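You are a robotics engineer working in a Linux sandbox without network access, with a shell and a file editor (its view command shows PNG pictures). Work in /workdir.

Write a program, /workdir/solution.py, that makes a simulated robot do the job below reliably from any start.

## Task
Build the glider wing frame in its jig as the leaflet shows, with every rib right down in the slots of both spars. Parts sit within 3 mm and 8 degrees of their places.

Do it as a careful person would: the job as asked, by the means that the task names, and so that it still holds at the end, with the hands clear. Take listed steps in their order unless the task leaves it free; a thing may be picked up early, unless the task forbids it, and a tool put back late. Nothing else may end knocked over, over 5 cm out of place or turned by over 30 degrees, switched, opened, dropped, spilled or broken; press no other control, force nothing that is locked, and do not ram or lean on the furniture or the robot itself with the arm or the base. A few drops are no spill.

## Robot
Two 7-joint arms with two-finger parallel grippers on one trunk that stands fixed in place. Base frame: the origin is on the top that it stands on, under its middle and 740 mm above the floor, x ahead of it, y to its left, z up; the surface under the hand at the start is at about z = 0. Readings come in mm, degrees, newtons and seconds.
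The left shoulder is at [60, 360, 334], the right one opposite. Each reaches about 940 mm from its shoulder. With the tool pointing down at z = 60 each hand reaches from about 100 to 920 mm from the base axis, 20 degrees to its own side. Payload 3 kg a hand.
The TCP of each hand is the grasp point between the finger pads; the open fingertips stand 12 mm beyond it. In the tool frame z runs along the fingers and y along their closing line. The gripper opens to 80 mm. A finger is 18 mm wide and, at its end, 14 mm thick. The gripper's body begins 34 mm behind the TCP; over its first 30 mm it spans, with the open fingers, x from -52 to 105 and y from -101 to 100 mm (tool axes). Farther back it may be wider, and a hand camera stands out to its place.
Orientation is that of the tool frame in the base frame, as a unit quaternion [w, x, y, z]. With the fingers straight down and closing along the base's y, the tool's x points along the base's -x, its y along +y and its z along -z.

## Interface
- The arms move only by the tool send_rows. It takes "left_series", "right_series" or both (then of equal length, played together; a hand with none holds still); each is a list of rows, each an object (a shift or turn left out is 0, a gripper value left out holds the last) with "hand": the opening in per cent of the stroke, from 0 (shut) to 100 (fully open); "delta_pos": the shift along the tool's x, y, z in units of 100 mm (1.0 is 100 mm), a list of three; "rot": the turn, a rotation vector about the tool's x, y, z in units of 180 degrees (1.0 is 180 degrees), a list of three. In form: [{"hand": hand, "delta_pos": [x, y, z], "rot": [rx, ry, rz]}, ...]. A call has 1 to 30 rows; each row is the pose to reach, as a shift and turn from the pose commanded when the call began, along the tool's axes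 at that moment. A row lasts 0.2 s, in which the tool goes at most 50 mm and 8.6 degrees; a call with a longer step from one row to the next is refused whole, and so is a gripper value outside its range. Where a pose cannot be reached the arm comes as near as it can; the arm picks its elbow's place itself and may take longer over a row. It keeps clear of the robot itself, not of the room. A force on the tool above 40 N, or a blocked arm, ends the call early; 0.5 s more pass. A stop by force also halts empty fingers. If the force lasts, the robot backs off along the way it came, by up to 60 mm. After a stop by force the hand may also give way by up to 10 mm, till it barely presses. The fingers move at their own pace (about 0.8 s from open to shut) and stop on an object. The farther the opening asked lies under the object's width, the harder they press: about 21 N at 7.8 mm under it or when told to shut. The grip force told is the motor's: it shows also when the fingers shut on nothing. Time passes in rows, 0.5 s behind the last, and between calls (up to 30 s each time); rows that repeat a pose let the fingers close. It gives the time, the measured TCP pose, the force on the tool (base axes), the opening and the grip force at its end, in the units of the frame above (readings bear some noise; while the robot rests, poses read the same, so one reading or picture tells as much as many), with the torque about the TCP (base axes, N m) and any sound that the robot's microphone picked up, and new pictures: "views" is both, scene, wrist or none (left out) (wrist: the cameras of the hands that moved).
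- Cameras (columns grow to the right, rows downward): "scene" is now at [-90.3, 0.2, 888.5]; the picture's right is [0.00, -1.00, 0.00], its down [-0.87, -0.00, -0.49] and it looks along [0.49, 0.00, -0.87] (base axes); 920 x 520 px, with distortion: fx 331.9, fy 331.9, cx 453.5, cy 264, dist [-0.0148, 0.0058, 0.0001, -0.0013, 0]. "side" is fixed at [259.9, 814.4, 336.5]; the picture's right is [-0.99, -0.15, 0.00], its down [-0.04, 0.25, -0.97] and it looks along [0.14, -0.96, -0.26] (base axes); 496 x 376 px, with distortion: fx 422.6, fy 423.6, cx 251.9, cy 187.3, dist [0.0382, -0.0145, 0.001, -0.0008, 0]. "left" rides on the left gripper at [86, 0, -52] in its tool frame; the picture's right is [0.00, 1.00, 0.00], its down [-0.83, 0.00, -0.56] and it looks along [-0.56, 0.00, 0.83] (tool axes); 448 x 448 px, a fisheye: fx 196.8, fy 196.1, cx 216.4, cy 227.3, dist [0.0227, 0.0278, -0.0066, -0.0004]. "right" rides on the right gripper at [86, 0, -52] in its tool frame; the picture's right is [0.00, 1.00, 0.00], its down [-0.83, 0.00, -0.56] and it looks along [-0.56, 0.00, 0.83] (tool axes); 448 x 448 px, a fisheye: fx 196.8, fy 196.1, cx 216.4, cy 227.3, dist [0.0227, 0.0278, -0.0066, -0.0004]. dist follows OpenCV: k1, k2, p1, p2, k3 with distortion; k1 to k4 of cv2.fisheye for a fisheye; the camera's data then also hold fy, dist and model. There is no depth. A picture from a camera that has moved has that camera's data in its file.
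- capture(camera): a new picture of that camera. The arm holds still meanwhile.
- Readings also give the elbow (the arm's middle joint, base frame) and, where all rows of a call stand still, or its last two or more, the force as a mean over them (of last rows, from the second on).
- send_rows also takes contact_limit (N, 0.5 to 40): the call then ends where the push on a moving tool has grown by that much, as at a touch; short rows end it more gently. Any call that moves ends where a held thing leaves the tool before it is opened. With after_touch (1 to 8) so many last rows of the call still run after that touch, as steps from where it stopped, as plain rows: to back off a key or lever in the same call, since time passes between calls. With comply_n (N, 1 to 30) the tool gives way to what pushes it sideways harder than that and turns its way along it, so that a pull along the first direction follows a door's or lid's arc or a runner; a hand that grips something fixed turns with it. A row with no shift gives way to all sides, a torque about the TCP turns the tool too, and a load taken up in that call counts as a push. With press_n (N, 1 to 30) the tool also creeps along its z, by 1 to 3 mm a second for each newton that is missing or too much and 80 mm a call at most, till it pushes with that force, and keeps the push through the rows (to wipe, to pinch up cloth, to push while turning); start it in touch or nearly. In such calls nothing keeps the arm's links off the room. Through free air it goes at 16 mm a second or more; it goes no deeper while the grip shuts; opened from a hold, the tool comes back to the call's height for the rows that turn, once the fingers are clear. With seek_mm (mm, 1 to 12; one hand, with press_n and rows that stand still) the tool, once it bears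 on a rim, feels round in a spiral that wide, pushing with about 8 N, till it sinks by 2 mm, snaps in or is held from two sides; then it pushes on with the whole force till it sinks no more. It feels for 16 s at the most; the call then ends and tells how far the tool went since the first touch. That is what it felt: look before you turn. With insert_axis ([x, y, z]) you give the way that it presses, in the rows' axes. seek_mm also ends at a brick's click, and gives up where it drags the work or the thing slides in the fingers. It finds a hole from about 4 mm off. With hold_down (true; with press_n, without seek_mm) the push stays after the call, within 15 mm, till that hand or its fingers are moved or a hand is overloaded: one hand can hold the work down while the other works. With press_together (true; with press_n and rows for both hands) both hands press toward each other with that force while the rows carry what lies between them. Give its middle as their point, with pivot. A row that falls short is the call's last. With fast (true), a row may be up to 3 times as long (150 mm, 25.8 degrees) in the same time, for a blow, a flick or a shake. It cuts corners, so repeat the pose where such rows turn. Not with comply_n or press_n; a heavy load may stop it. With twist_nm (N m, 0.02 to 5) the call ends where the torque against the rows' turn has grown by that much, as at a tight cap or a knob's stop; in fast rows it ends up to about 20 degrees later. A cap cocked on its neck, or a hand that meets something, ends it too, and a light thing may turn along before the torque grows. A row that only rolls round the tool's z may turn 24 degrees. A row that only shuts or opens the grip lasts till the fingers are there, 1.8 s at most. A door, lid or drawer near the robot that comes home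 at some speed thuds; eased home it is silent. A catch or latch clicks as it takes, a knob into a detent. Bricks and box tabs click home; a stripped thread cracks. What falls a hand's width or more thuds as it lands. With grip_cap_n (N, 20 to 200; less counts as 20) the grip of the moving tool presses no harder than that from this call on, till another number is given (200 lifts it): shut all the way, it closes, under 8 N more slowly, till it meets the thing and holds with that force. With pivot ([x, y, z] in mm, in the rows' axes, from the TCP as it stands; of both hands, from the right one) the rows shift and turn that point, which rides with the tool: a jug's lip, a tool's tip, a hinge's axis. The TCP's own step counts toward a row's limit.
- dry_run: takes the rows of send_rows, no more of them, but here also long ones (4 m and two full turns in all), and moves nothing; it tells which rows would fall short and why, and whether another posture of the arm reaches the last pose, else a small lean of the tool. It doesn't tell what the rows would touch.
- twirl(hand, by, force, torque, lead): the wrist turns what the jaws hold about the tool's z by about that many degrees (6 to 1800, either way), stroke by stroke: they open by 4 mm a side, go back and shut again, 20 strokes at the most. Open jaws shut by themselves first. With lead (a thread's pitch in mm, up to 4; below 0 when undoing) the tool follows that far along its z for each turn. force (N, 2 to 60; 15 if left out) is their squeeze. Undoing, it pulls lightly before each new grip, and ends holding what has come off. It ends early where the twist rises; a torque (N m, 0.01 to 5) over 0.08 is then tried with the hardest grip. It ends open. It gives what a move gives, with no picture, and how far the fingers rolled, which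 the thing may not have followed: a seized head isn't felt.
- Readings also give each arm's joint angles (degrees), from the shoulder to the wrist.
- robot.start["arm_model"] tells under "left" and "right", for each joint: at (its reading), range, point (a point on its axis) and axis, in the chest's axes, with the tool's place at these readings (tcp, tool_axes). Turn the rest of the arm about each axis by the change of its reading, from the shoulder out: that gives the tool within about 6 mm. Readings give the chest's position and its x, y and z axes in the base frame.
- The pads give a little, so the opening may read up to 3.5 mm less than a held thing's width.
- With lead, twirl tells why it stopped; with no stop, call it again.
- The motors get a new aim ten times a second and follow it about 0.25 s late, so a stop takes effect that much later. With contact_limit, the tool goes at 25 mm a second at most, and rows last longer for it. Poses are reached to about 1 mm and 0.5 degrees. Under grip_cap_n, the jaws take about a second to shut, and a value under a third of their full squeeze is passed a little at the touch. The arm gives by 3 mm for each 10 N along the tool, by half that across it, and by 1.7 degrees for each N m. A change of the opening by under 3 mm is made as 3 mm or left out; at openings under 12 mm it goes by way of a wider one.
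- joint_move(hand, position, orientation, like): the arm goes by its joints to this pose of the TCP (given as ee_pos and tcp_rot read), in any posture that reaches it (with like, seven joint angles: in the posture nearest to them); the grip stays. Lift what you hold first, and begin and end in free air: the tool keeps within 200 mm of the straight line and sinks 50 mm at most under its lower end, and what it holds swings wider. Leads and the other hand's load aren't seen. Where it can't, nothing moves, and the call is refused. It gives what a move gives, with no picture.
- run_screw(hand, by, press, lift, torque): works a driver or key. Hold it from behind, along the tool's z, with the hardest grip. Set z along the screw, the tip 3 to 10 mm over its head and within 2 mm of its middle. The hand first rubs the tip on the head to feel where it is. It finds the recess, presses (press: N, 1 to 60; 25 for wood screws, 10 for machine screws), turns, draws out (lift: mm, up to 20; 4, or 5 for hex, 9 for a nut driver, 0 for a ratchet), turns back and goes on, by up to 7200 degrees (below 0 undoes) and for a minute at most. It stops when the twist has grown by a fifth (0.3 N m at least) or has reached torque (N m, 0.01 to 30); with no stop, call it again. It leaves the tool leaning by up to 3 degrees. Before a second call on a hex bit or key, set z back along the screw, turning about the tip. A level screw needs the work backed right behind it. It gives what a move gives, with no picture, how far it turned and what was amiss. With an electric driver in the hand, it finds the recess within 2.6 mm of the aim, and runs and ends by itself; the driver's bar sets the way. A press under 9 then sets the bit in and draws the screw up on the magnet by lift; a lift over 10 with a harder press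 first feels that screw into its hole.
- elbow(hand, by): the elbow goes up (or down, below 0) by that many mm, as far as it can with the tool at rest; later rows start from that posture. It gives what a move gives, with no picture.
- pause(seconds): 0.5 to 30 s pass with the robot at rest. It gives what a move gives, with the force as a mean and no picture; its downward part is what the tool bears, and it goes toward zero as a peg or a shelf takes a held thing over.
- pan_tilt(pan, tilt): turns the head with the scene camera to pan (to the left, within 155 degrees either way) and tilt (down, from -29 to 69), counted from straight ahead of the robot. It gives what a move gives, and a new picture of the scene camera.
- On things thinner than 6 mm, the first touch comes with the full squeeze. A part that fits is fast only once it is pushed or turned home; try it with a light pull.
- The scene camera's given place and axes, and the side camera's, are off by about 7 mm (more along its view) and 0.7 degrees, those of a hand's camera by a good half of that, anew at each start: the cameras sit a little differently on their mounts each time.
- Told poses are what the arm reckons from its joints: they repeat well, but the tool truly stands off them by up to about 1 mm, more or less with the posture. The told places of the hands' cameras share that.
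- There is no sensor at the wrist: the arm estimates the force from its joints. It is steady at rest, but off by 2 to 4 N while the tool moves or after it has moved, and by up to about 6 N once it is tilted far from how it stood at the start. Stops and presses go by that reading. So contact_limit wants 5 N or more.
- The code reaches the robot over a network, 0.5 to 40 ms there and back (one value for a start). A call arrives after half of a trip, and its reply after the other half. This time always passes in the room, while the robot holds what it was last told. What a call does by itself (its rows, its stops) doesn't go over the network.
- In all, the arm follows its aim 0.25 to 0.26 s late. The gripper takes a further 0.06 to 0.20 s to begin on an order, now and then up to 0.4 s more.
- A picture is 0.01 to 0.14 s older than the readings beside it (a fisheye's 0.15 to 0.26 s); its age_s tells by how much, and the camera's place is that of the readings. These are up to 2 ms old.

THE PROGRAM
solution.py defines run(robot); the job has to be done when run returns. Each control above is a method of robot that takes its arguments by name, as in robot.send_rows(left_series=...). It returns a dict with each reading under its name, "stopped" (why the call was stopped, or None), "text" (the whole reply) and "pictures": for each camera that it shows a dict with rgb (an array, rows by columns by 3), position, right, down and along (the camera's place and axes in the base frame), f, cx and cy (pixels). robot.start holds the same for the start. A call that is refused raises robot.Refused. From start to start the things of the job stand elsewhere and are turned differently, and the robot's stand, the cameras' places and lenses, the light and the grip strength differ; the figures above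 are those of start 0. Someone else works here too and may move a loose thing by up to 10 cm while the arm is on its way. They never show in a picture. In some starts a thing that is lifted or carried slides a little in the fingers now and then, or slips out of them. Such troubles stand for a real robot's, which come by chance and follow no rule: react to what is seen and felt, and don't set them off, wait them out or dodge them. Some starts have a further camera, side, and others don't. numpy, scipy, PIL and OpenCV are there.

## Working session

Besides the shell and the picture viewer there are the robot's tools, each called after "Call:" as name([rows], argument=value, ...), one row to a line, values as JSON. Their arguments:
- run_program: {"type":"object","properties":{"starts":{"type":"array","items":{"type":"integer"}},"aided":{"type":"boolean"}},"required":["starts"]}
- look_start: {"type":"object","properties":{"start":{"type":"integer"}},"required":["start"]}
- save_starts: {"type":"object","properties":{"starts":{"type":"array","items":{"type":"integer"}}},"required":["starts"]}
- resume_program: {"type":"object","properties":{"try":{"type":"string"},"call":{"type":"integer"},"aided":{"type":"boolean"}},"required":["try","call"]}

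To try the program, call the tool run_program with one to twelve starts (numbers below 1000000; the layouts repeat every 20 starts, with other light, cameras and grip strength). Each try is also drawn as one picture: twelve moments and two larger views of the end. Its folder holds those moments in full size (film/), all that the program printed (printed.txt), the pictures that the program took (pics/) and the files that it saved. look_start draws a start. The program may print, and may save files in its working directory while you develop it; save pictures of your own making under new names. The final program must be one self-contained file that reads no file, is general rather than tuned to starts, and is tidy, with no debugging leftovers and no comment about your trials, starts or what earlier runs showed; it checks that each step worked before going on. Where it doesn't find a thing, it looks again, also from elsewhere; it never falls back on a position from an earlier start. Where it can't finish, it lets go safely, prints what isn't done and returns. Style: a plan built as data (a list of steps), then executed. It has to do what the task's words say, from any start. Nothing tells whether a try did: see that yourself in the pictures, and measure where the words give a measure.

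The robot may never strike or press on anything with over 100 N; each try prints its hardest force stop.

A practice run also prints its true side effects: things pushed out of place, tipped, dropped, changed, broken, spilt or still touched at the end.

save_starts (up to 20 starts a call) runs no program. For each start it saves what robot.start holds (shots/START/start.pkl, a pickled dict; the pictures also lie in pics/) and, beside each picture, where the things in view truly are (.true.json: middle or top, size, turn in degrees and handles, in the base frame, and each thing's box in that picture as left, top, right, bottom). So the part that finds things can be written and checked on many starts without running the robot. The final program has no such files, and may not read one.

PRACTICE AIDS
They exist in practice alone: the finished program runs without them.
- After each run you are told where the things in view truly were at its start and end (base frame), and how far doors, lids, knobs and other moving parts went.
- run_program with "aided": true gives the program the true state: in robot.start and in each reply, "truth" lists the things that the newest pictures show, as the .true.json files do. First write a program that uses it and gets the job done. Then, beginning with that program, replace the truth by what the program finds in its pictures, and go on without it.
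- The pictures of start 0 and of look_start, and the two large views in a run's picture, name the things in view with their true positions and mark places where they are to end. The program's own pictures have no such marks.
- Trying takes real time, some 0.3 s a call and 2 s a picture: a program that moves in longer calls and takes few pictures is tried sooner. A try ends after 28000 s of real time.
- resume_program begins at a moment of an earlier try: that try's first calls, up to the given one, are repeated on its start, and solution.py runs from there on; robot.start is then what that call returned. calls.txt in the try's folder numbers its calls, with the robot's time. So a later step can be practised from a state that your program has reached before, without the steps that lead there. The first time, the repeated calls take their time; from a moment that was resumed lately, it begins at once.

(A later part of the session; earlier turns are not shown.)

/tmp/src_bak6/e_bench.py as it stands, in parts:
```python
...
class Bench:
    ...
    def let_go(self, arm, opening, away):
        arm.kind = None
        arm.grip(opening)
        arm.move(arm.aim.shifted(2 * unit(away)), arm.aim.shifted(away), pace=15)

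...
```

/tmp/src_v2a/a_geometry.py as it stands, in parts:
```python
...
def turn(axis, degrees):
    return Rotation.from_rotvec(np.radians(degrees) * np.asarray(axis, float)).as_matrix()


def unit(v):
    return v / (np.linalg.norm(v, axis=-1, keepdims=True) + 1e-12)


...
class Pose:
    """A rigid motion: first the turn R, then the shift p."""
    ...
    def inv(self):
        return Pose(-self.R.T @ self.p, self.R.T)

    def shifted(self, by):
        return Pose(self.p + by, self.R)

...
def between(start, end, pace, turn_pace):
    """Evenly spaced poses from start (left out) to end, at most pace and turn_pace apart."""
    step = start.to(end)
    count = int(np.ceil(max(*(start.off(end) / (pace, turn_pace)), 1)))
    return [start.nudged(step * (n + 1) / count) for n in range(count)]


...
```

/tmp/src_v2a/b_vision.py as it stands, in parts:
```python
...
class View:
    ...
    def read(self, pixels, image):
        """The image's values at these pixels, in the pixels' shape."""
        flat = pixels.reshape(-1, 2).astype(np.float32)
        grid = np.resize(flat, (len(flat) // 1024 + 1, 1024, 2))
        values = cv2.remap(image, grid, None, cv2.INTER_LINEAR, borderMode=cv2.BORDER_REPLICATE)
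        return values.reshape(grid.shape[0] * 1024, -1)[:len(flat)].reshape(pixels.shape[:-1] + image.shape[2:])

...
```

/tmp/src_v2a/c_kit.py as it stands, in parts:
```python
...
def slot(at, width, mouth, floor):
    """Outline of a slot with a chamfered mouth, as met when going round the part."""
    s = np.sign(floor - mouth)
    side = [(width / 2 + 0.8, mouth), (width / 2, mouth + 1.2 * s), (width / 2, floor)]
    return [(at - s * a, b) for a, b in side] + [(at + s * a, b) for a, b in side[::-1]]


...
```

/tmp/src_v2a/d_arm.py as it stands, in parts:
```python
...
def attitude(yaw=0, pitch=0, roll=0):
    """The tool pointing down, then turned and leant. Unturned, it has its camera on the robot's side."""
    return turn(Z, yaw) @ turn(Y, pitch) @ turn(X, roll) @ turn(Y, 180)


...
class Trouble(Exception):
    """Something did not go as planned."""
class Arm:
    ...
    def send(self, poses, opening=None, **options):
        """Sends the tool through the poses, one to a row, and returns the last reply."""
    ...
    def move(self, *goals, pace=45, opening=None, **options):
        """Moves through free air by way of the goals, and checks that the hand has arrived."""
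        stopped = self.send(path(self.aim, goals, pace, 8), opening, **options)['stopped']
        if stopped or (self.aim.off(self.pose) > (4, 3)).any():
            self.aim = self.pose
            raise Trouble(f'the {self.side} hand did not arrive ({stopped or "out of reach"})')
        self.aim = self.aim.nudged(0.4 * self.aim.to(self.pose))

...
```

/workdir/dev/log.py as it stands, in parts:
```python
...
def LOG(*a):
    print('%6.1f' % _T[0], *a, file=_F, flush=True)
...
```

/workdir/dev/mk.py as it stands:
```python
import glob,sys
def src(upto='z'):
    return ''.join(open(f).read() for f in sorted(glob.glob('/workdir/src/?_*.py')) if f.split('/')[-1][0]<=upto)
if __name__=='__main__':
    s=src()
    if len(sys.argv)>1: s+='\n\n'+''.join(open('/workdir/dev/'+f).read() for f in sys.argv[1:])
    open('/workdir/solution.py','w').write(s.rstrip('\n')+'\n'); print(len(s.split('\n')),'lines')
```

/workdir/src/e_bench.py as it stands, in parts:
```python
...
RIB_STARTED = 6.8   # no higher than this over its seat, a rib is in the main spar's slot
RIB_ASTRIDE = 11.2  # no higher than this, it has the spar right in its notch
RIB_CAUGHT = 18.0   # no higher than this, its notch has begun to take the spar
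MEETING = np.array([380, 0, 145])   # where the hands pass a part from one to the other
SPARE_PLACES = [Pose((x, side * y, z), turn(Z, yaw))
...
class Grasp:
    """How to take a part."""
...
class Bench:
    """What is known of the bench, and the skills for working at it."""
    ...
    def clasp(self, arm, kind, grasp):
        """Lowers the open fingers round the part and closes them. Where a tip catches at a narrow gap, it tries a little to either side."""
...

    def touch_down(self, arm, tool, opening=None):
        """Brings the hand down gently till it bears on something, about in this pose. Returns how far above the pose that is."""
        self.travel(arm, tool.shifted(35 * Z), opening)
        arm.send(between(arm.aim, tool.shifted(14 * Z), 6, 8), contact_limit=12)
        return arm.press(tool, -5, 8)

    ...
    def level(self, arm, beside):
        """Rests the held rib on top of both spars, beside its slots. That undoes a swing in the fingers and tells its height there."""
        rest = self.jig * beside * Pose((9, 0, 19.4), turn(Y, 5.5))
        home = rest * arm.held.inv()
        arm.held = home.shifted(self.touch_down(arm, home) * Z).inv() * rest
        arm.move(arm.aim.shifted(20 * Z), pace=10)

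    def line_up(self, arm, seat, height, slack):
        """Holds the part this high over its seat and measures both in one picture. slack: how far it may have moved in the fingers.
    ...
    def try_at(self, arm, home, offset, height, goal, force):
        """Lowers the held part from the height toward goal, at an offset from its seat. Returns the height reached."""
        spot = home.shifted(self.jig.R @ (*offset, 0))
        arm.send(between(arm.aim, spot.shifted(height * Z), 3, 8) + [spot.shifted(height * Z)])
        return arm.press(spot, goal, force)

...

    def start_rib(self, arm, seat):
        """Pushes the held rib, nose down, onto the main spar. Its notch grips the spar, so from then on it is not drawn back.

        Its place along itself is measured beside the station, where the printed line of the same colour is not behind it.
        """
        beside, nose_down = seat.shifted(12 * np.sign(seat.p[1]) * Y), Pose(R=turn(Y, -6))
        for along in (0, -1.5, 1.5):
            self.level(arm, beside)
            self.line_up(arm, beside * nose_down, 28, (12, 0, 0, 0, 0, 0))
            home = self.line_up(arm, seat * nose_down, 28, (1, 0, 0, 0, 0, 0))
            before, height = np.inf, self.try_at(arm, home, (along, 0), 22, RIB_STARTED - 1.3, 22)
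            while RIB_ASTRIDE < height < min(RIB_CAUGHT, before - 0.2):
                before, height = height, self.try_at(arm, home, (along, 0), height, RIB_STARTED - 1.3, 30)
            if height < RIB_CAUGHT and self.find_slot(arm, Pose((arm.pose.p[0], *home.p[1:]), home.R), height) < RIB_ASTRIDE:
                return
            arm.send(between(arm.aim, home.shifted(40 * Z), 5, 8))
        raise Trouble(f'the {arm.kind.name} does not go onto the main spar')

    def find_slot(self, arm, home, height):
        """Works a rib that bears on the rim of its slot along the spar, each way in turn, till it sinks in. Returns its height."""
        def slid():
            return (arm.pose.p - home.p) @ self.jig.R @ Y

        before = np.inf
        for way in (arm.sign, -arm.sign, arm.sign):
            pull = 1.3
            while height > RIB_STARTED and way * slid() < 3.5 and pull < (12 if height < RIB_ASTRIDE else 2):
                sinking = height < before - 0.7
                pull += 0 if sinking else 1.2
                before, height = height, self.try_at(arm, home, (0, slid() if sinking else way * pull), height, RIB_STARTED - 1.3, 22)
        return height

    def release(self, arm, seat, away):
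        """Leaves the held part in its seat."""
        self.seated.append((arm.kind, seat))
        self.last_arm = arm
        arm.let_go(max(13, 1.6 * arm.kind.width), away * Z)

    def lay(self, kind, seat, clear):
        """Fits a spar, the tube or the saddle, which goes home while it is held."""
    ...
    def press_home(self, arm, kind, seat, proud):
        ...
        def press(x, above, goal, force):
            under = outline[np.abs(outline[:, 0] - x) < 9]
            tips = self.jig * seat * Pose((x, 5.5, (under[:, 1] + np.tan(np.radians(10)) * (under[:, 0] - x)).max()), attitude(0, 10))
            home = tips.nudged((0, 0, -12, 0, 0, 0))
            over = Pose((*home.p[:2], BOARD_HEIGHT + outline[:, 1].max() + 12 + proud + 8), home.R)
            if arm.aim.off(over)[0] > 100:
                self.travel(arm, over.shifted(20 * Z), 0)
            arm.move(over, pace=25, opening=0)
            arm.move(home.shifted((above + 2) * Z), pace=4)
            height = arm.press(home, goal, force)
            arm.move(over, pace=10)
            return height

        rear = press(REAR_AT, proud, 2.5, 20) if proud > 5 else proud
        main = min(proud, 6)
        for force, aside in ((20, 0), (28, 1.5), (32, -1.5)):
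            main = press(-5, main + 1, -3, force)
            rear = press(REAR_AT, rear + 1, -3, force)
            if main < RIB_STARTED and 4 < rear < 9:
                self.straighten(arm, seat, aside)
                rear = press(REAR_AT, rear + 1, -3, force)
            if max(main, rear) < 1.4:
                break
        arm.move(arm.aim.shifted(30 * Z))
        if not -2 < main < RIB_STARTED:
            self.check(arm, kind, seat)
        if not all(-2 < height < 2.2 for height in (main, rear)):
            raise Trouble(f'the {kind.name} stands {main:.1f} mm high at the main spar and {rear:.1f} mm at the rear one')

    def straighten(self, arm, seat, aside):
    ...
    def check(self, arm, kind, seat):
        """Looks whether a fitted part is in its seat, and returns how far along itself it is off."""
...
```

```bash
cd /workdir && python - <<'E'
p='src/e_bench.py'; s=open(p).read()
def rep(old,new):
    global s
    assert s.count(old)==1,(s.count(old),old)
    s=s.replace(old,new)
rep('''RIB_ASTRIDE = 11.2  # no higher than this, it has the spar right in its notch
RIB_CAUGHT = 18.0   # no higher than this, its notch has begun to take the spar
''','''RIB_HALFWAY = 11.2  # no higher than this, it is either astride the spar or on the slot's floor
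RIB_CAUGHT = 18.0   # no higher than this, it grips the spar, and to lift it would lift the frame
''')
rep('''    def touch_down(self, arm, tool, opening=None):
        """Brings the hand down gently till it bears on something, about in this pose. Returns how far above the pose that is."""''',
'''    def touch_down(self, arm, tool, opening=None, force=8):
        """Brings the hand down gently till it bears on something, about in this pose. Returns how far above the pose that is."""''')
rep("return arm.press(tool, -5, 8)","return arm.press(tool, -5, force)")
rep("home.shifted(self.touch_down(arm, home) * Z)","home.shifted(self.touch_down(arm, home, force=18) * Z)")
a=s.index("    def start_rib(self"); b=s.index("    def release(self")
s=s[:a]+'''    def start_rib(self, arm, seat):
        """Pushes the held rib, nose down, into the main spar's slot.

        Its place along itself is measured beside the station, where the printed line of the same colour is not behind it.
        """
        beside, nose_down = seat.shifted(12 * np.sign(seat.p[1]) * Y), Pose(R=turn(Y, -6))
        for along in (0, -1.5, 1.5):
            self.level(arm, beside)
            self.line_up(arm, beside * nose_down, 28, (12, 0, 0, 0, 0, 0))
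            home = self.line_up(arm, seat * nose_down, 28, (1, 0, 0, 0, 0, 0))
            height = self.try_at(arm, home, (along, 0), 22, RIB_STARTED - 1.3, 22)
            if height < RIB_CAUGHT:
                return self.work_in(arm, Pose((arm.pose.p[0], *home.p[1:]), home.R), height)
            arm.send(between(arm.aim, home.shifted(40 * Z), 5, 8))
        raise Trouble(f'the {arm.kind.name} does not go onto the main spar')

    def work_in(self, arm, home, height):
        """Works a held rib that has caught on the main spar to and fro, along the spar and along itself, till it sinks in."""
        def slid():
            return ((arm.pose.p - home.p) @ self.jig.R)[:2]

        before = np.inf
        for way, reach, most in RIB_SEARCH:
            way, pull, lag = arm.sign * np.array(way), 1.3, 0
            while height > RIB_STARTED and way @ slid() < reach and lag < (most if height < RIB_HALFWAY else 0.5):
                sinking, force = height < before - 0.7, 22 if height < RIB_HALFWAY else 30
                pull += 0 if sinking else 1.2
                before, height = height, self.try_at(arm, home, slid() if sinking else way * pull, height, RIB_STARTED - 1.3, force)
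                lag = 0 if sinking else pull - way @ slid()

    def regrip(self, arm, kind, seat, height):
        """Grips a rib that is still caught this high on the main spar, and works it in once more."""
        held = Pose(kind.grip, attitude(0, 14)).inv()
        home = self.jig * seat * held.inv()
        self.clasp(arm, kind, Grasp(home.shifted(height * Z), held, 24, kind.width))
        self.work_in(arm, home, height)
        arm.let_go(13, 45 * Z)

'''+s[b:]
rep('''MEETING = np''','''# Ways in which a caught rib is worked: how far it may slide, and how far it may lag behind the pull.
RIB_SEARCH = [((0, 1), 3.5, 6.5), ((0, -1), 3.5, 6.5), ((1, 0), 6, 4), ((-1, 0), 6, 4), ((0, 1), 3.5, 6.5)]
MEETING = np''')
rep("""            arm.move(home.shifted((above + 2) * Z), pace=4)
""","""            arm.send(between(arm.aim, home.shifted((above + 2) * Z), 4, 8), contact_limit=12)
""")
rep("""            if max(main, rear) < 1.4:
                break
        arm.move(arm.aim.shifted(30 * Z))
        if not -2 < main < RIB_STARTED:
            self.check(arm, kind, seat)
""","""            if max(main, rear) < 1.4:
                break
        arm.move(arm.aim.shifted(30 * Z))
        if not -2 < main < RIB_CAUGHT:
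            self.check(arm, kind, seat)
        elif main > RIB_STARTED:
            self.regrip(arm, kind, seat, main)
""")
open(p,'w').write(s)
E
awk 'length>140 {print FILENAME": "FNR": "length}' src/*.py; grep -n RIB_ASTRIDE src/*.py dev/o_*.py; python - <<'E'
import re
s=open('/workdir/dev/res.py').read()
print(s)
E
python dev/res.py 075_start16 191 1; cat dev/o_once.py dev/o_jam.py
```

```text
# python dev/res.py RUN CALL [STEPS]: dev build that resumes at the step begun at this call
import sys,glob,pickle,subprocess
subprocess.run(['python','/workdir/dev/mk.py','log.py'])
S=pickle.load(open(glob.glob(f'/workdir/runs/{sys.argv[1]}*/dev.pkl')[0],'rb'))['states'][int(sys.argv[2])]
if int(sys.argv[1][:3])<66: S['seated']=[i+2 for i in S['seated']]
if len(sys.argv)>3: S['steps']=int(sys.argv[3])
open('/workdir/solution.py','a').write('\n_restore(%r)\n'%S+''.join(open('/workdir/dev/'+f).read() for f in sys.argv[4:])); print(S['name'])

1858 lines
left orange rib into both spars

ATTEMPTS = 1

def _jam(b, kind, seat):
    arm = b.right; arm.aim = arm.pose; arm.kind = kind
    home = Pose((257.5, 96.4, 40.1), Rotation.from_euler('xyz', (0.2, 8, -0.1), degrees=True).as_matrix() @ turn(Y, 180))
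    arm.held = home.inv() * b.jig * seat * Pose(R=turn(Y, -6))
    height = 14
    if _WAY == 'x':
        for dx in (-1.5, -1.5, 1.5):
            height = b.try_at(arm, home, (dx, 0), height, 5.5, 22)
            if height < 10.5: break
    if _WAY == 'regrip':
        arm.kind = None; arm.grip(13); arm.look(); arm.grip(0); arm.kind = kind
        height = b.try_at(arm, home, (0, 0), height, 5.5, 22)
    if _WAY == 'same':
        for _ in range(3):
            height = b.try_at(arm, home, (0, 0), height, 5.5, 22)
            if height < 10.5: break
    arm.look()
    LOG([ (t['name'], t['centre'], t['tilt']) for t in b.robot.known if t['centre'][0] < 330])
Bench.slot_in = _jam
```

```bash
cd /workdir && sed -n 185,200p runs/075_start16/calls.txt | cut -c1-150; head -5 runs/075_start16/calls.txt | cut -c1-150; grep -n "^19[01] " runs/075_start16/trace.txt | cut -c1-100; grep -n " 273\.[0-9]" runs/075_start16/calls.txt | cut -c1-150
```

```text
185 266.4 s send_rows
186 267.7 s send_rows
187 269.1 s send_rows
188 270.4 s send_rows
189 271.7 s send_rows
190 272.8 s send_rows
191 273.5 s send_rows
192 275.3 s send_rows
193 276.9 s send_rows
194 278.2 s joint_move
195 280.3 s send_rows
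196 282.1 s send_rows
197 283.2 s send_rows
198 284.1 s send_rows
199 290.6 s send_rows
200 292.1 s send_rows
1 1.1 s pan_tilt
2 2.8 s send_rows
3 4.3 s send_rows
4 5.4 s pan_tilt
5 9.6 s send_rows
185:190 left 272.8 [318.4, -79.9, 73.0] [-0.087, 0.002, 0.996, 0.0] elbow [196.0, 213.0, 591.9] [40.
186:191 left 273.5 [319.4, -79.8, 103.4] [-0.087, 0.002, 0.996, 0.0] elbow [182.0, 226.9, 605.8] [39
191:191 273.5 s send_rows
```

Call:
resume_program(try="075_start16", call=191, aided=true)

```text
start 16: the program ran to its end; ended at 367 s after 74 calls; force stops 0; side effects: none; picture: runs/076_start16/film.png
truly, at the start (base frame, mm): main spar middle [521.0, -55.0, 20.0], turned -90.0 degrees; rear spar middle [485.0, -55.0, 17.0], turned -90.0 degrees; wing rib middle [367.0, 290.0, 22.0], turned -90.0 degrees; wing rib middle [375.0, 245.0, 24.0], turned -90.0 degrees; wing rib middle [371.0, 200.0, 23.0], turned -90.0 degrees; wing rib middle [371.0, -310.0, 23.0], turned -90.0 degrees; wing rib middle [367.0, -355.0, 22.0], turned -90.0 degrees; wing rib middle [375.0, -400.0, 24.0], turned -90.0 degrees; carbon tube middle [449.0, -55.0, 14.0], turned -90.0 degrees; servo saddle middle [446.0, -261.0, 20.0], turned 1.0 degrees; leaflet middle [647.0, -55.0, 133.0], turned -90.0 degrees; balsa carton middle [500.0, 420.0, 30.0], turned 0.0 degrees; film carton middle [500.0, -530.0, 30.0], turned 180.0 degrees
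truly, at the end (base frame, mm): main spar middle [255.0, -56.0, 19.0], turned -90.0 degrees; rear spar middle [317.0, -56.0, 16.0], turned -90.0 degrees; wing rib middle [367.0, 290.0, 22.0], turned -90.0 degrees; wing rib middle [295.0, -86.0, 25.0], turned -90.0 degrees; wing rib middle [371.0, 200.0, 23.0], turned -90.0 degrees; wing rib middle [371.0, -310.0, 23.0], turned -90.0 degrees; wing rib middle [367.0, -355.0, 22.0], turned -90.0 degrees; wing rib middle [295.0, -26.0, 25.0], turned -90.0 degrees; carbon tube middle [449.0, -55.0, 14.0], turned -90.0 degrees; servo saddle middle [446.0, -261.0, 20.0], turned 1.0 degrees; balsa carton middle [500.0, 420.0, 30.0], turned 0.0 degrees; leaflet middle [647.0, -55.0, 133.0], turned -90.0 degrees; clip-in motor middle [525.0, 666.0, 35.0], turned -90.0 degrees
The wing frame is built.
```

```bash
cd /workdir && grep -vE "refine|lines|stock|grasp|leaflet " runs/076_start16/log.txt | cut -c1-220 | sed -n '/STEP left orange/,/STEP right white/p'
```

```text
   0.0 STEP left orange rib into both spars call 0 cpu 1
 298.3   took orange rib gap 5.4 slip [ 0.11  0.    0.11  0.   -0.    0.  ] call 15
 309.1    !! moved rear spar [317.0, -55.0, 16.0] -90.0 -> [317.0, -55.0, 16.0] -90.0 7
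 313.0     press 270,-13 -> 1.2 | 10.6/2 7.7/1 5.3/-0 4.4/6 1.6/9 1.2/18 1.2/20 2.0/0 | xy [-0.71  0.14]
 313.9    !! moved rear spar [317.0, -55.0, 16.0] -90.0 -> [317.0, -55.0, 16.0] -90.0 0
 313.9   level [ 3.3  0.  31.1][-0. 14. -0.]
 316.1   home [254.9 -13.7  40.1][ 0.1  8.  -0.1] gap 5.4 call 31
 318.2   home [255.1 -25.8  40.1][ 0.1  8.  -0. ] gap 5.4 call 33
 326.9     press 255,-26 -> 3.6 | 19.2/-0 16.9/0 14.7/4 13.1/5 9.3/6 8.8/11 3.6/7 3.8/2 | xy [-0.29 -0.16]
 339.3     press 319,-20 -> 2.1 | 12.6/-2 9.6/-0 6.3/-0 3.3/1 2.1/0 4.0/-0 | xy [-0.24  0.11]
 353.1     press 252,-20 -> -0.1 | 6.7/0 3.4/-2 1.7/3 -0.0/9 -0.1/17 -0.1/18 -0.1/22 2.2/0 | xy [-0.04  0.08]
 364.8     press 319,-20 -> 0.0 | 2.9/-0 0.1/2 0.0/9 0.0/16 0.0/21 2.2/0 | xy [0.26 0.21]
 366.8 END cpu 5
```

```bash
cd /workdir && cat > dev/o_err.py <<'E'

_ERR = [(3.5, 0, 0), (-4.5, 0, 0), (3, 0, 1), (0, 2.5, 1), (2.0, 2.0, 0), (-2, 0, 1)]; _cur = [None]
_sr, _lu, _wi = Bench.start_rib, Bench.line_up, Bench.work_in
def _sr2(b, arm, seat):
    _cur[0] = _ERR.pop(0) if _ERR else None; LOG('  FORCED', _cur[0])
    try: return _sr(b, arm, seat)
    finally: _cur[0] = None
def _lu2(b, arm, *a):
    home = _lu(b, arm, *a)
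    return home.shifted((*_cur[0][:2], 0)) if _cur[0] else home
def _wi2(b, *a):
    if not (_cur[0] and _cur[0][2]): _wi(b, *a)
Bench.start_rib, Bench.line_up, Bench.work_in = _sr2, _lu2, _wi2
E
python dev/res.py 075_start16 191 6 o_err.py
```

```text
1858 lines
left orange rib into both spars
```

Call:
resume_program(try="075_start16", call=191, aided=true)

```text
start 16: the program ran to its end; ended at 2975 s after 2308 calls; force stops 7, the hardest at 42 N; side effects: none; picture: runs/077_start16/film.png
truly, at the start (base frame, mm): main spar middle [521.0, -55.0, 20.0], turned -90.0 degrees; rear spar middle [485.0, -55.0, 17.0], turned -90.0 degrees; wing rib middle [367.0, 290.0, 22.0], turned -90.0 degrees; wing rib middle [375.0, 245.0, 24.0], turned -90.0 degrees; wing rib middle [371.0, 200.0, 23.0], turned -90.0 degrees; wing rib middle [371.0, -310.0, 23.0], turned -90.0 degrees; wing rib middle [367.0, -355.0, 22.0], turned -90.0 degrees; wing rib middle [375.0, -400.0, 24.0], turned -90.0 degrees; carbon tube middle [449.0, -55.0, 14.0], turned -90.0 degrees; servo saddle middle [446.0, -261.0, 20.0], turned 1.0 degrees; leaflet middle [647.0, -55.0, 133.0], turned -90.0 degrees; balsa carton middle [500.0, 420.0, 30.0], turned 0.0 degrees; film carton middle [500.0, -530.0, 30.0], turned 180.0 degrees
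truly, at the end (base frame, mm): main spar middle [255.0, -55.0, 19.0], turned -90.0 degrees; rear spar middle [317.0, -56.0, 16.0], turned -90.0 degrees; wing rib middle [367.0, 290.0, 22.0], turned -90.0 degrees; wing rib middle [295.0, -85.0, 25.0], turned -90.0 degrees; wing rib middle [291.0, -145.0, 24.0], turned -90.0 degrees; wing rib middle [318.0, 34.0, 30.0], turned -90.0 degrees; wing rib middle [367.0, -355.0, 22.0], turned -90.0 degrees; wing rib middle [295.0, -25.0, 25.0], turned -90.0 degrees; carbon tube middle [449.0, -55.0, 14.0], turned -90.0 degrees; servo saddle middle [446.0, -261.0, 20.0], turned 1.0 degrees; balsa carton middle [500.0, 420.0, 30.0], turned 0.0 degrees; leaflet middle [647.0, -55.0, 133.0], turned -90.0 degrees; clip-in motor middle [525.0, 666.0, 35.0], turned -90.0 degrees
left white rib into both spars: the white rib stands 9.4 mm high at the main spar and 7.0 mm at the rear one
left white rib into both spars: the white rib stands 9.4 mm high at the main spar and 8.6 mm at the rear one
left white rib into both spars: the white rib stands 8.9 mm high at the main spar and 9.6 mm at the rear one
left white rib into both spars: the white rib stands 8.5 mm high at the main spar and 10.4 mm at the rear one
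left white rib into both spars: the white rib stands 7.9 mm high at the main spar and 10.9 mm at the rear one
left white rib into both spars: the white rib stands 7.8 mm high at the main spar and 11.2 mm at the rear one
left white rib into both spars: the white rib stands 7.1 mm high at the main spar and 12.0 mm at the rear one
left white rib into both spars: the white rib stands 7.1 mm high at the main spar and 11.8 mm at the rear one
left white rib into both spars: the white rib stands 6.9 mm high at the main spar and 11.8 mm at the rear one
left white rib into both spars: the white rib stands 6.9 mm high at the main spar and 11.9 mm at the rear one
left white rib into both spars: the white rib stands 6.7 mm high at the main spar and 11.8 mm at the rear one
left white rib into both spars: the white rib stands 6.8 mm high at the main spar and 11.9 mm at the rear one
Not done: left white rib into both spars; right blue rib into both spars; left blue rib into both spars; every rib right down; carbon tube into the notches; servo saddle astride the rear spar
```

```bash
cd /workdir && grep -vE "refine|lines|stock|grasp|leaflet " runs/077_start16/log.txt | cut -c1-170 | sed -n '/STEP left orange/,$p' | head -130
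```

```text
   0.0 STEP left orange rib into both spars call 0 cpu 1
 299.1   took orange rib gap 5.4 slip [ 0.51  0.   -0.34  0.    0.    0.  ] call 15
 299.1   FORCED (3.5, 0, 0)
 314.7     press 270,-13 -> -0.1 | 11.4/-1 8.3/-1 5.0/0 2.7/-1 -0.1/3 -0.0/10 -0.0/18 -0.0/20 -0.0/-2 | xy [0.85 0.24]
 315.8   level [ 3.  -0.  30.2][-0. 14. -0.]
 318.0   home [254.8 -13.7  39.1][ 0.1  8.  -0.1] gap 5.4 call 32
 320.1   home [254.8 -25.4  39.2][ 0.1  8.  -0.1] gap 5.4 call 34
 329.3     press 258,-25 -> 10.8 | 19.4/3 18.3/6 15.8/4 12.2/5 10.8/10 10.8/18 10.8/23 11.6/0 | xy [0.16 0.16]
 335.2     press 258,-25 -> 10.8 | 10.8/9 10.8/17 10.8/22 10.8/24 11.7/-1 | xy [0.3 0.1]
 341.1     press 258,-28 -> 11.0 | 11.0/17 11.0/10 11.0/16 11.0/25 11.6/1 | xy [0.31 1.56]
 348.1     press 258,-29 -> 10.8 | 11.5/0 10.8/9 10.8/17 10.8/21 10.8/24 11.9/-0 | xy [0.41 2.26]
 355.3     press 258,-30 -> 10.8 | 12.3/0 10.8/7 10.8/16 10.8/21 10.8/23 11.7/-1 | xy [0.52 3.36]
 362.5     press 258,-31 -> 10.8 | 12.7/0 10.8/3 10.8/12 10.8/19 10.8/25 11.9/-1 | xy [0.52 4.36]
 369.7     press 258,-33 -> 10.7 | 13.0/2 10.8/3 10.7/13 10.7/20 10.7/22 12.1/0 | xy [0.62 5.46]
 378.2     press 258,-34 -> 11.0 | 13.2/1 11.0/3 11.0/11 11.0/20 11.0/22 11.0/26 12.0/-1 | xy [0.93 6.36]
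 384.3     press 258,-23 -> 10.9 | 10.9/6 10.9/12 10.9/20 10.9/25 11.3/-2 | xy [ 0.29 -1.74]
 389.1     press 258,-22 -> 10.6 | 10.6/8 10.6/16 10.6/24 11.4/-1 | xy [ 0.19 -2.54]
 394.2     press 258,-20 -> 10.6 | 10.6/7 10.6/16 10.6/24 11.5/-2 | xy [ 0.58 -3.64]
 399.4     press 258,-19 -> 10.4 | 10.4/10 10.4/17 10.4/22 11.5/-5 | xy [ 0.18 -4.74]
 404.6     press 258,-18 -> 10.7 | 10.7/6 10.7/15 10.7/22 11.4/-5 | xy [ 0.38 -6.04]
 410.0     press 258,-17 -> 10.7 | 10.7/10 10.7/17 10.7/22 11.5/-2 | xy [ 0.27 -7.04]
 411.1    !! moved wing rib [295.0, -85.0, 25.0] -90.0 -> [294.0, -85.0, 28.0] -90.0 3
 412.9    !! moved wing rib [294.0, -85.0, 28.0] -90.0 -> [295.0, -85.0, 25.0] -90.0 0
 417.0     press 256,-25 -> 10.2 | 10.7/3 10.2/10 10.3/18 10.2/21 10.2/24 11.2/-1 | xy [ 0.5  -0.25]
 423.8     press 255,-25 -> 10.0 | 10.3/4 10.2/11 10.0/19 10.0/22 10.0/27 11.0/1 | xy [0.8  0.04]
 429.3     press 253,-25 -> 5.8 | 9.9/2 7.4/5 6.3/7 5.8/8 6.6/1 | xy [ 0.5  -0.26]
 439.6    !! moved main spar [254.0, -56.0, 20.0] -90.0 -> [255.0, -56.0, 19.0] -90.0 0
 441.6     press 319,-20 -> 2.6 | 13.0/0 9.7/-0 6.1/-0 3.6/0 2.6/-0 4.6/-1 | xy [-0.14 -0.09]
 455.5     press 252,-20 -> -0.0 | 6.0/0 3.0/0 0.6/2 0.1/10 -0.0/17 -0.0/19 -0.0/24 2.0/-1 | xy [ 0.46 -0.42]
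 468.4     press 319,-20 -> -0.3 | 2.5/-0 -0.2/1 -0.3/8 -0.3/15 -0.3/20 -0.3/22 1.5/-1 | xy [-0.04  0.01]
 470.4 STEP right white rib into both spars call 175 cpu 6
 498.7   took white rib gap 5.4 slip [-0.12  0.    0.05  0.   -0.41  0.  ] call 191
 498.7   FORCED (-4.5, 0, 0)
 513.4     press 270,-157 -> -0.5 | 9.7/-0 7.0/-0 4.0/-1 0.9/-1 -0.2/4 -0.3/11 -0.4/16 -0.5/17 -0.4/22 -0.1/1 | xy [ 0.86 -0.13]
 514.4   level [ 3.9 -0.  29.4][-0.  14.4 -0. ]
 516.6   home [ 256.1 -157.2   38.6][ 0.1  8.4 -0.1] gap 5.4 call 207
 518.7   home [ 255.9 -145.6   38.6][ 0.1  8.4 -0.1] gap 5.4 call 209
 528.9     press 251,-146 -> 9.9 | 19.2/-0 17.1/4 15.6/6 13.1/7 9.9/7 9.9/14 9.9/20 9.9/22 10.2/1 | xy [ 0.46 -0.35]
 535.6     press 252,-146 -> 9.8 | 10.0/7 9.9/14 9.9/20 9.9/22 9.8/24 10.2/0 | xy [-0.  -0.1]
 541.6     press 252,-143 -> 9.8 | 10.0/6 9.8/12 9.8/16 9.8/24 10.1/1 | xy [-0.11 -1.15]
 547.6     press 252,-142 -> 9.8 | 10.0/4 9.9/11 9.8/18 9.8/23 10.1/-1 | xy [-0.11 -2.25]
 553.9     press 252,-141 -> 9.8 | 10.1/2 9.9/10 9.8/18 9.8/22 10.1/1 | xy [-0.12 -3.25]
 561.2     press 252,-139 -> 9.7 | 10.0/1 9.9/6 9.8/14 9.7/21 9.7/23 10.3/-2 | xy [-0.12 -4.05]
 568.4     press 252,-138 -> 9.7 | 11.1/-0 9.9/6 9.8/12 9.8/20 9.7/22 10.2/-1 | xy [-0.12 -5.15]
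 576.9     press 252,-137 -> 10.0 | 11.9/-1 10.2/5 10.1/10 10.0/17 10.0/22 10.0/23 10.4/-0 | xy [-0.23 -6.05]
 583.0     press 252,-148 -> 9.8 | 10.0/5 9.9/12 9.8/19 9.8/24 10.2/-4 | xy [0.11 1.65]
 588.9     press 252,-149 -> 9.8 | 10.0/6 9.9/13 9.8/20 9.8/22 10.2/-4 | xy [0.11 2.55]
 593.9    ## call 283 stopped in row 2 (left hand): the force on the tool passed its limit at 40 N (the readings are from after the stop); the commanded pose is now the m
 594.6     press 252,-150 -> 9.5 | 9.7/6 9.6/13 9.5/19 9.8/-7 9.8/-6 | xy [0.22 3.95]
 600.7     press 252,-152 -> 9.5 | 9.6/6 9.5/14 9.5/21 9.5/22 9.8/-5 | xy [0.42 4.55]
 604.8    ## call 294 stopped in row 2 (left hand): the force on the tool passed its limit at 42 N (the readings are from after the stop); the commanded pose is now the m
 605.5     press 252,-153 -> 9.5 | 9.6/7 9.5/14 9.7/-6 9.7/-5 | xy [0.42 5.95]
 608.8    ## call 298 stopped in row 2 (left hand): the force on the tool passed its limit at 40 N (the readings are from after the stop); the commanded pose is now the m
 609.5     press 252,-154 -> 9.6 | 9.8/8 10.0/-6 10.0/-6 | xy [0.73 6.95]
 615.4     press 255,-146 -> 9.7 | 10.0/5 9.9/13 9.8/20 9.7/22 10.1/-1 | xy [-1.6  -0.54]
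 621.3     press 256,-146 -> 9.5 | 9.7/7 9.6/14 9.5/21 9.5/23 9.9/-2 | xy [-1.8  -0.44]
 628.5     press 257,-146 -> 9.2 | 9.9/5 9.8/11 9.7/20 9.2/21 9.2/23 9.6/-2 | xy [-2.3  -0.73]
 634.2     press 258,-146 -> 3.5 | 9.7/5 9.5/12 9.4/19 3.5/6 3.6/-3 | xy [-1.4   0.17]
 645.3     press 319,-140 -> 3.1 | 11.6/-2 8.6/0 5.7/-0 3.1/-1 4.7/-2 | xy [-0.3  -0.06]
 657.8     press 252,-140 -> -0.2 | 6.5/-1 3.2/-0 2.0/4 0.2/9 -0.1/15 -0.2/20 2.3/1 | xy [-0.2  -0.19]
 671.0     press 319,-140 -> 0.1 | 2.9/-0 0.6/-0 0.3/7 0.2/13 0.1/18 0.1/22 2.4/-0 | xy [ 0.1  -0.56]
 672.8 STEP left white rib into both spars call 355 cpu 12
 699.3   took white rib gap 5.4 slip [-0.02  0.    0.17  0.   -0.03  0.  ] call 371
 699.3   FORCED (3, 0, 1)
 714.1     press 271,47 -> -0.3 | 11.1/1 8.3/1 5.0/2 2.2/2 -0.1/3 -0.3/13 -0.3/18 -0.3/19 -0.1/2 | xy [0.54 0.14]
 715.0   level [ 3.6 -0.  29.5][-0. 14.  0.]
 717.2   home [255.8  46.2  38.8][ 0.1  8.  -0.1] gap 5.4 call 387
 719.3   home [255.8  34.4  39.1][ 0.1  8.  -0.1] gap 5.4 call 389
 728.5     press 259,34 -> 10.5 | 19.6/1 19.4/9 17.3/11 14.7/11 11.4/11 10.6/16 10.5/22 10.8/0 | xy [0.51 0.11]
 742.8     press 319,40 -> 7.3 | 13.1/2 12.4/7 10.0/8 7.7/9 7.4/16 7.3/21 8.7/0 | xy [0.96 0.21]
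 754.2     press 252,40 -> 9.4 | 9.9/5 9.7/13 9.6/17 9.6/19 9.4/24 11.2/-4 | xy [0.26 0.38]
 765.7     press 319,40 -> 7.6 | 8.1/2 7.9/8 7.7/15 7.7/19 7.6/23 9.6/-0 | xy [0.26 0.21]
 776.8     press 252,40 -> 9.2 | 10.1/3 9.8/11 9.7/18 9.4/22 9.2/30 10.8/0 | xy [0.46 0.38]
 789.5     press 319,40 -> 7.5 | 8.4/1 8.0/9 7.9/16 7.6/23 7.5/27 7.5/29 9.0/0 | xy [0.36 0.21]
 802.3     press 252,40 -> 9.4 | 10.0/2 9.7/9 9.5/17 9.5/23 9.4/31 9.4/33 10.7/2 | xy [-0.24  0.18]
 816.7     press 319,40 -> 7.0 | 8.4/1 8.2/7 7.3/13 7.2/19 7.1/26 7.0/31 7.0/33 8.8/-1 | xy [1.76 0.31]
 829.6     press 259,35 -> 8.5 | 8.8/8 8.6/16 8.6/20 8.5/22 8.9/0 | xy [0.3 0.2]
 835.5     press 259,35 -> 8.5 | 8.7/8 8.6/16 8.6/20 8.5/22 8.9/0 | xy [-0. -0.]
 841.4     press 259,32 -> 8.6 | 8.9/5 8.7/13 8.6/21 8.6/22 9.0/-2 | xy [0.17 1.1 ]
 847.3     press 259,31 -> 8.6 | 8.9/2 8.8/10 8.7/18 8.6/23 9.0/0 | xy [0.37 2.1 ]
 853.4     press 259,30 -> 8.6 | 9.0/2 8.8/10 8.7/18 8.6/22 9.0/1 | xy [0.28 3.1 ]
 860.6     press 259,29 -> 8.5 | 8.9/1 8.8/8 8.6/16 8.5/21 8.5/23 8.9/-1 | xy [0.28 4.  ]
 867.8     press 259,27 -> 8.6 | 9.5/1 8.9/5 8.8/14 8.7/21 8.6/23 9.2/0 | xy [0.29 5.  ]
 876.3     press 259,26 -> 8.7 | 9.7/1 9.0/7 8.9/16 8.8/20 8.8/22 8.7/25 9.2/-1 | xy [0.29 6.1 ]
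 882.4     press 259,37 -> 8.7 | 8.8/5 8.7/14 8.7/21 8.7/23 9.0/-4 | xy [ 0.45 -1.7 ]
 888.3     press 259,38 -> 8.7 | 8.8/6 8.7/14 8.7/22 8.7/24 9.0/-5 | xy [ 0.55 -2.8 ]
 893.5     press 259,40 -> 8.7 | 8.8/6 8.7/15 8.7/22 9.0/-5 | xy [ 0.54 -3.7 ]
 899.6     press 259,41 -> 8.9 | 9.0/9 8.9/17 8.9/22 8.9/24 9.2/-3 | xy [ 0.44 -4.5 ]
 905.6     press 259,42 -> 8.9 | 9.0/10 8.9/17 8.9/22 8.9/24 9.2/-3 | xy [ 0.44 -5.5 ]
 909.9    ## call 557 stopped in row 2 (right hand): the force on the tool passed its limit at 40 N (the readings are from after the stop); the commanded pose is now the 
 910.6     press 259,43 -> 9.0 | 9.0/10 9.0/17 9.2/-5 9.2/-4 | xy [ 0.23 -6.9 ]
 916.7     press 256,35 -> 8.6 | 8.9/5 8.8/13 8.7/20 8.6/22 8.9/-1 | xy [2.16 0.39]
 923.0     press 255,35 -> 8.6 | 8.8/7 8.8/12 8.7/20 8.6/24 8.9/2 | xy [3.26 0.39]
 929.3     press 254,35 -> 8.7 | 8.9/7 8.8/15 8.7/20 8.7/22 8.9/3 | xy [4.16 0.28]
 935.4     press 261,35 -> 8.6 | 8.8/8 8.7/15 8.6/21 8.6/22 8.8/-2 | xy [-1.54  0.71]
 941.3     press 263,35 -> 8.7 | 8.8/9 8.7/16 8.7/21 8.7/23 9.0/-5 | xy [-2.34  0.31]
 947.4     press 264,35 -> 8.5 | 8.7/6 8.6/13 8.5/21 8.5/23 8.7/-1 | xy [-2.24  0.32]
 953.4     press 265,35 -> 8.6 | 8.7/8 8.6/17 8.6/17 8.6/22 8.9/-5 | xy [-2.04  0.32]
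 959.5     press 266,35 -> 8.5 | 8.8/5 8.7/13 8.5/21 8.5/22 8.8/-5 | xy [-2.34  0.33]
 965.6     press 267,35 -> 8.4 | 8.7/5 8.5/13 8.4/20 8.4/23 8.7/-2 | xy [-2.34  0.53]
 972.1     press 259,32 -> 8.5 | 8.8/6 8.7/11 8.6/20 8.5/24 8.7/3 | xy [4.37 1.4 ]
 978.4     press 259,31 -> 8.6 | 8.8/6 8.7/13 8.6/21 8.6/24 8.7/4 | xy [4.17 2.4 ]
 984.7     press 259,30 -> 8.6 | 8.9/5 8.7/12 8.6/21 8.6/23 8.7/3 | xy [4.08 3.4 ]
 991.2     press 259,29 -> 8.7 | 9.0/4 8.9/13 8.8/20 8.7/22 8.9/3 | xy [4.08 4.4 ]
 998.9     press 259,27 -> 8.7 | 9.4/3 9.0/9 8.8/16 8.8/22 8.7/27 8.9/2 | xy [3.99 5.4 ]
1006.5     press 259,26 -> 8.7 | 10.2/3 8.9/7 8.8/13 8.7/22 8.7/26 9.0/3 | xy [3.99 6.4 ]
1009.3 TROUBLE the white rib stands 9.4 mm high at the main spar and 7.0 mm at the rear one
1019.4 STEP left white rib into both spars call 659 cpu 20
1037.4     press 319,40 -> 8.5 | 11.0/-1 9.5/1 9.0/9 8.6/16 8.6/17 8.5/22 9.8/-1 | xy [0.66 0.21]
1047.3     press 252,40 -> 9.3 | 9.9/4 9.7/12 9.6/16 9.3/22 10.7/-4 | xy [0.26 0.78]
1058.8     press 319,40 -> 8.7 | 9.2/3 9.0/8 8.8/15 8.8/20 8.7/22 10.6/0 | xy [0.36 0.31]
1071.1     press 252,40 -> 9.3 | 10.0/3 9.8/10 9.6/18 9.4/25 9.4/27 9.3/30 10.6/1 | xy [0.26 0.28]
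1084.1     press 319,40 -> 8.5 | 9.3/2 9.0/10 8.9/17 8.6/24 8.6/25 8.5/31 10.1/-1 | xy [0.36 0.31]
1096.6     press 252,40 -> 9.4 | 10.3/-0 9.9/8 9.8/13 9.6/20 9.4/29 9.4/32 11.0/-1 | xy [-0.14  0.28]
1109.6     press 319,40 -> 8.6 | 9.4/2 9.2/6 9.0/14 8.9/21 8.7/28 8.6/33 10.2/-0 | xy [0.16 0.21]
1122.1     press 259,35 -> 8.5 | 8.8/8 8.7/16 8.6/21 8.5/23 9.0/-0 | xy [ 0.1 -0. ]
1128.0     press 259,34 -> 8.5 | 8.8/8 8.7/16 8.6/21 8.5/23 9.0/-0 | xy [-0. -0.]
1133.9     press 259,32 -> 8.5 | 8.8/5 8.7/13 8.6/20 8.5/23 9.0/-1 | xy [-0.03  1.3 ]
1139.8     press 259,31 -> 8.5 | 8.9/5 8.7/13 8.6/21 8.5/24 9.0/0 | xy [-0.03  2.3 ]
1146.1     press 259,30 -> 8.4 | 8.8/5 8.6/14 8.5/18 8.4/24 8.9/0 | xy [0.08 3.1 ]
1152.3     press 259,29 -> 8.7 | 9.1/3 8.9/10 8.8/18 8.7/23 9.2/0 | xy [0.08 4.  ]
1159.6     press 259,27 -> 8.7 | 9.3/0 9.0/8 8.8/16 8.8/21 8.7/24 9.1/-1 | xy [-0.21  5.  ]
1167.0     press 259,26 -> 8.6 | 9.9/-0 8.9/4 8.8/12 8.6/20 8.6/22 9.1/-2 | xy [-0.01  6.  ]
1173.1     press 259,37 -> 8.5 | 8.8/9 8.6/18 8.6/22 8.5/23 8.9/-1 | xy [ 0.45 -1.8 ]
1179.2     press 259,38 -> 8.7 | 8.9/5 8.8/14 8.8/22 8.7/24 9.1/-5 | xy [ 0.15 -2.6 ]
1185.3     press 259,40 -> 8.7 | 8.9/9 8.8/17 8.8/21 8.7/24 9.1/-2 | xy [ 0.14 -3.6 ]
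1191.4     press 259,41 -> 8.7 | 8.9/8 8.8/16 8.8/22 8.7/24 9.1/-4 | xy [ 0.14 -4.7 ]
1197.5     press 259,42 -> 8.7 | 8.9/6 8.8/14 8.7/22 8.7/24 9.0/-6 | xy [ 0.24 -5.8 ]
1203.8     press 259,43 -> 8.6 | 8.8/8 8.7/17 8.7/21 8.6/24 9.0/-5 | xy [ 0.33 -6.5 ]
1209.9     press 256,35 -> 8.6 | 8.9/5 8.7/13 8.6/21 8.6/23 9.0/0 | xy [2.26 0.39]
```

```bash
cd /workdir && grep -E " 672\.8 s" runs/077_start16/calls.txt; python - <<'E'
p='src/e_bench.py'; s=open(p).read()
def rep(old,new):
    global s
    assert s.count(old)==1,(s.count(old),old)
    s=s.replace(old,new)
rep('''# Ways in which a caught rib is worked: how far it may slide, and how far it may lag behind the pull.
RIB_SEARCH = [((0, 1), 3.5, 6.5), ((0, -1), 3.5, 6.5), ((1, 0), 6, 4), ((-1, 0), 6, 4), ((0, 1), 3.5, 6.5)]
''','''RIB_SEARCH = [(0, 3.5), (0, -3.5), (6, 0), (-6, 0), (0, 3.5)]
''')
rep('''        for way, reach, most in RIB_SEARCH:
            way, pull, lag = arm.sign * np.array(way), 1.3, 0
            while height > RIB_STARTED and way @ slid() < reach and lag < (most if height < RIB_HALFWAY else 0.5):
''','''        for goal in arm.sign * np.array(RIB_SEARCH):
            way, pull, lag = unit(goal), 1.3, 0
            while height > RIB_STARTED and way @ slid() < way @ goal and lag < (6.5 if height < RIB_HALFWAY else 0.5):
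''')
open(p,'w').write(s)
E
sed -i 's/_ERR = \[.*\]; _cur/_ERR = [(3, 0, 1), (0, 2.5, 1), (2.0, 2.0, 0)]; _cur/' dev/o_err.py; echo "ATTEMPTS = 2" >> dev/o_err.py; python dev/res.py 077_start16 355 4 o_err.py
```

```text
546 672.8 s send_rows
1857 lines
left white rib into both spars
```

Call:
resume_program(try="077_start16", call=546, aided=true)

```text
start 16: the program ran to its end; ended at 1263 s after 471 calls; force stops 6, the hardest at 42 N; side effects: none; picture: runs/078_start16/film.png
truly, at the start (base frame, mm): main spar middle [521.0, -55.0, 20.0], turned -90.0 degrees; rear spar middle [485.0, -55.0, 17.0], turned -90.0 degrees; wing rib middle [367.0, 290.0, 22.0], turned -90.0 degrees; wing rib middle [375.0, 245.0, 24.0], turned -90.0 degrees; wing rib middle [371.0, 200.0, 23.0], turned -90.0 degrees; wing rib middle [371.0, -310.0, 23.0], turned -90.0 degrees; wing rib middle [367.0, -355.0, 22.0], turned -90.0 degrees; wing rib middle [375.0, -400.0, 24.0], turned -90.0 degrees; carbon tube middle [449.0, -55.0, 14.0], turned -90.0 degrees; servo saddle middle [446.0, -261.0, 20.0], turned 1.0 degrees; leaflet middle [647.0, -55.0, 133.0], turned -90.0 degrees; balsa carton middle [500.0, 420.0, 30.0], turned 0.0 degrees; film carton middle [500.0, -530.0, 30.0], turned 180.0 degrees
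truly, at the end (base frame, mm): main spar middle [255.0, -56.0, 19.0], turned -90.0 degrees; rear spar middle [317.0, -55.0, 16.0], turned -90.0 degrees; wing rib middle [288.0, -206.0, 28.0], turned -98.0 degrees; wing rib middle [295.0, -85.0, 25.0], turned -89.0 degrees; wing rib middle [291.0, -145.0, 24.0], turned -89.0 degrees; wing rib middle [291.0, 35.0, 24.0], turned -90.0 degrees; wing rib middle [367.0, -355.0, 22.0], turned -90.0 degrees; wing rib middle [295.0, -25.0, 25.0], turned -90.0 degrees; carbon tube middle [449.0, -55.0, 14.0], turned -90.0 degrees; servo saddle middle [446.0, -261.0, 20.0], turned 1.0 degrees; film carton middle [500.0, -530.0, 30.0], turned 180.0 degrees; leaflet middle [647.0, -55.0, 133.0], turned -90.0 degrees
left white rib into both spars: the white rib stands 9.4 mm high at the main spar and 7.8 mm at the rear one
right blue rib into both spars: the blue rib stands 6.3 mm high at the main spar and 3.1 mm at the rear one
right blue rib into both spars: the blue rib stands 2.2 mm high at the main spar and 2.4 mm at the rear one
Not done: right blue rib into both spars; left blue rib into both spars; every rib right down; carbon tube into the notches; servo saddle astride the rear spar
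```

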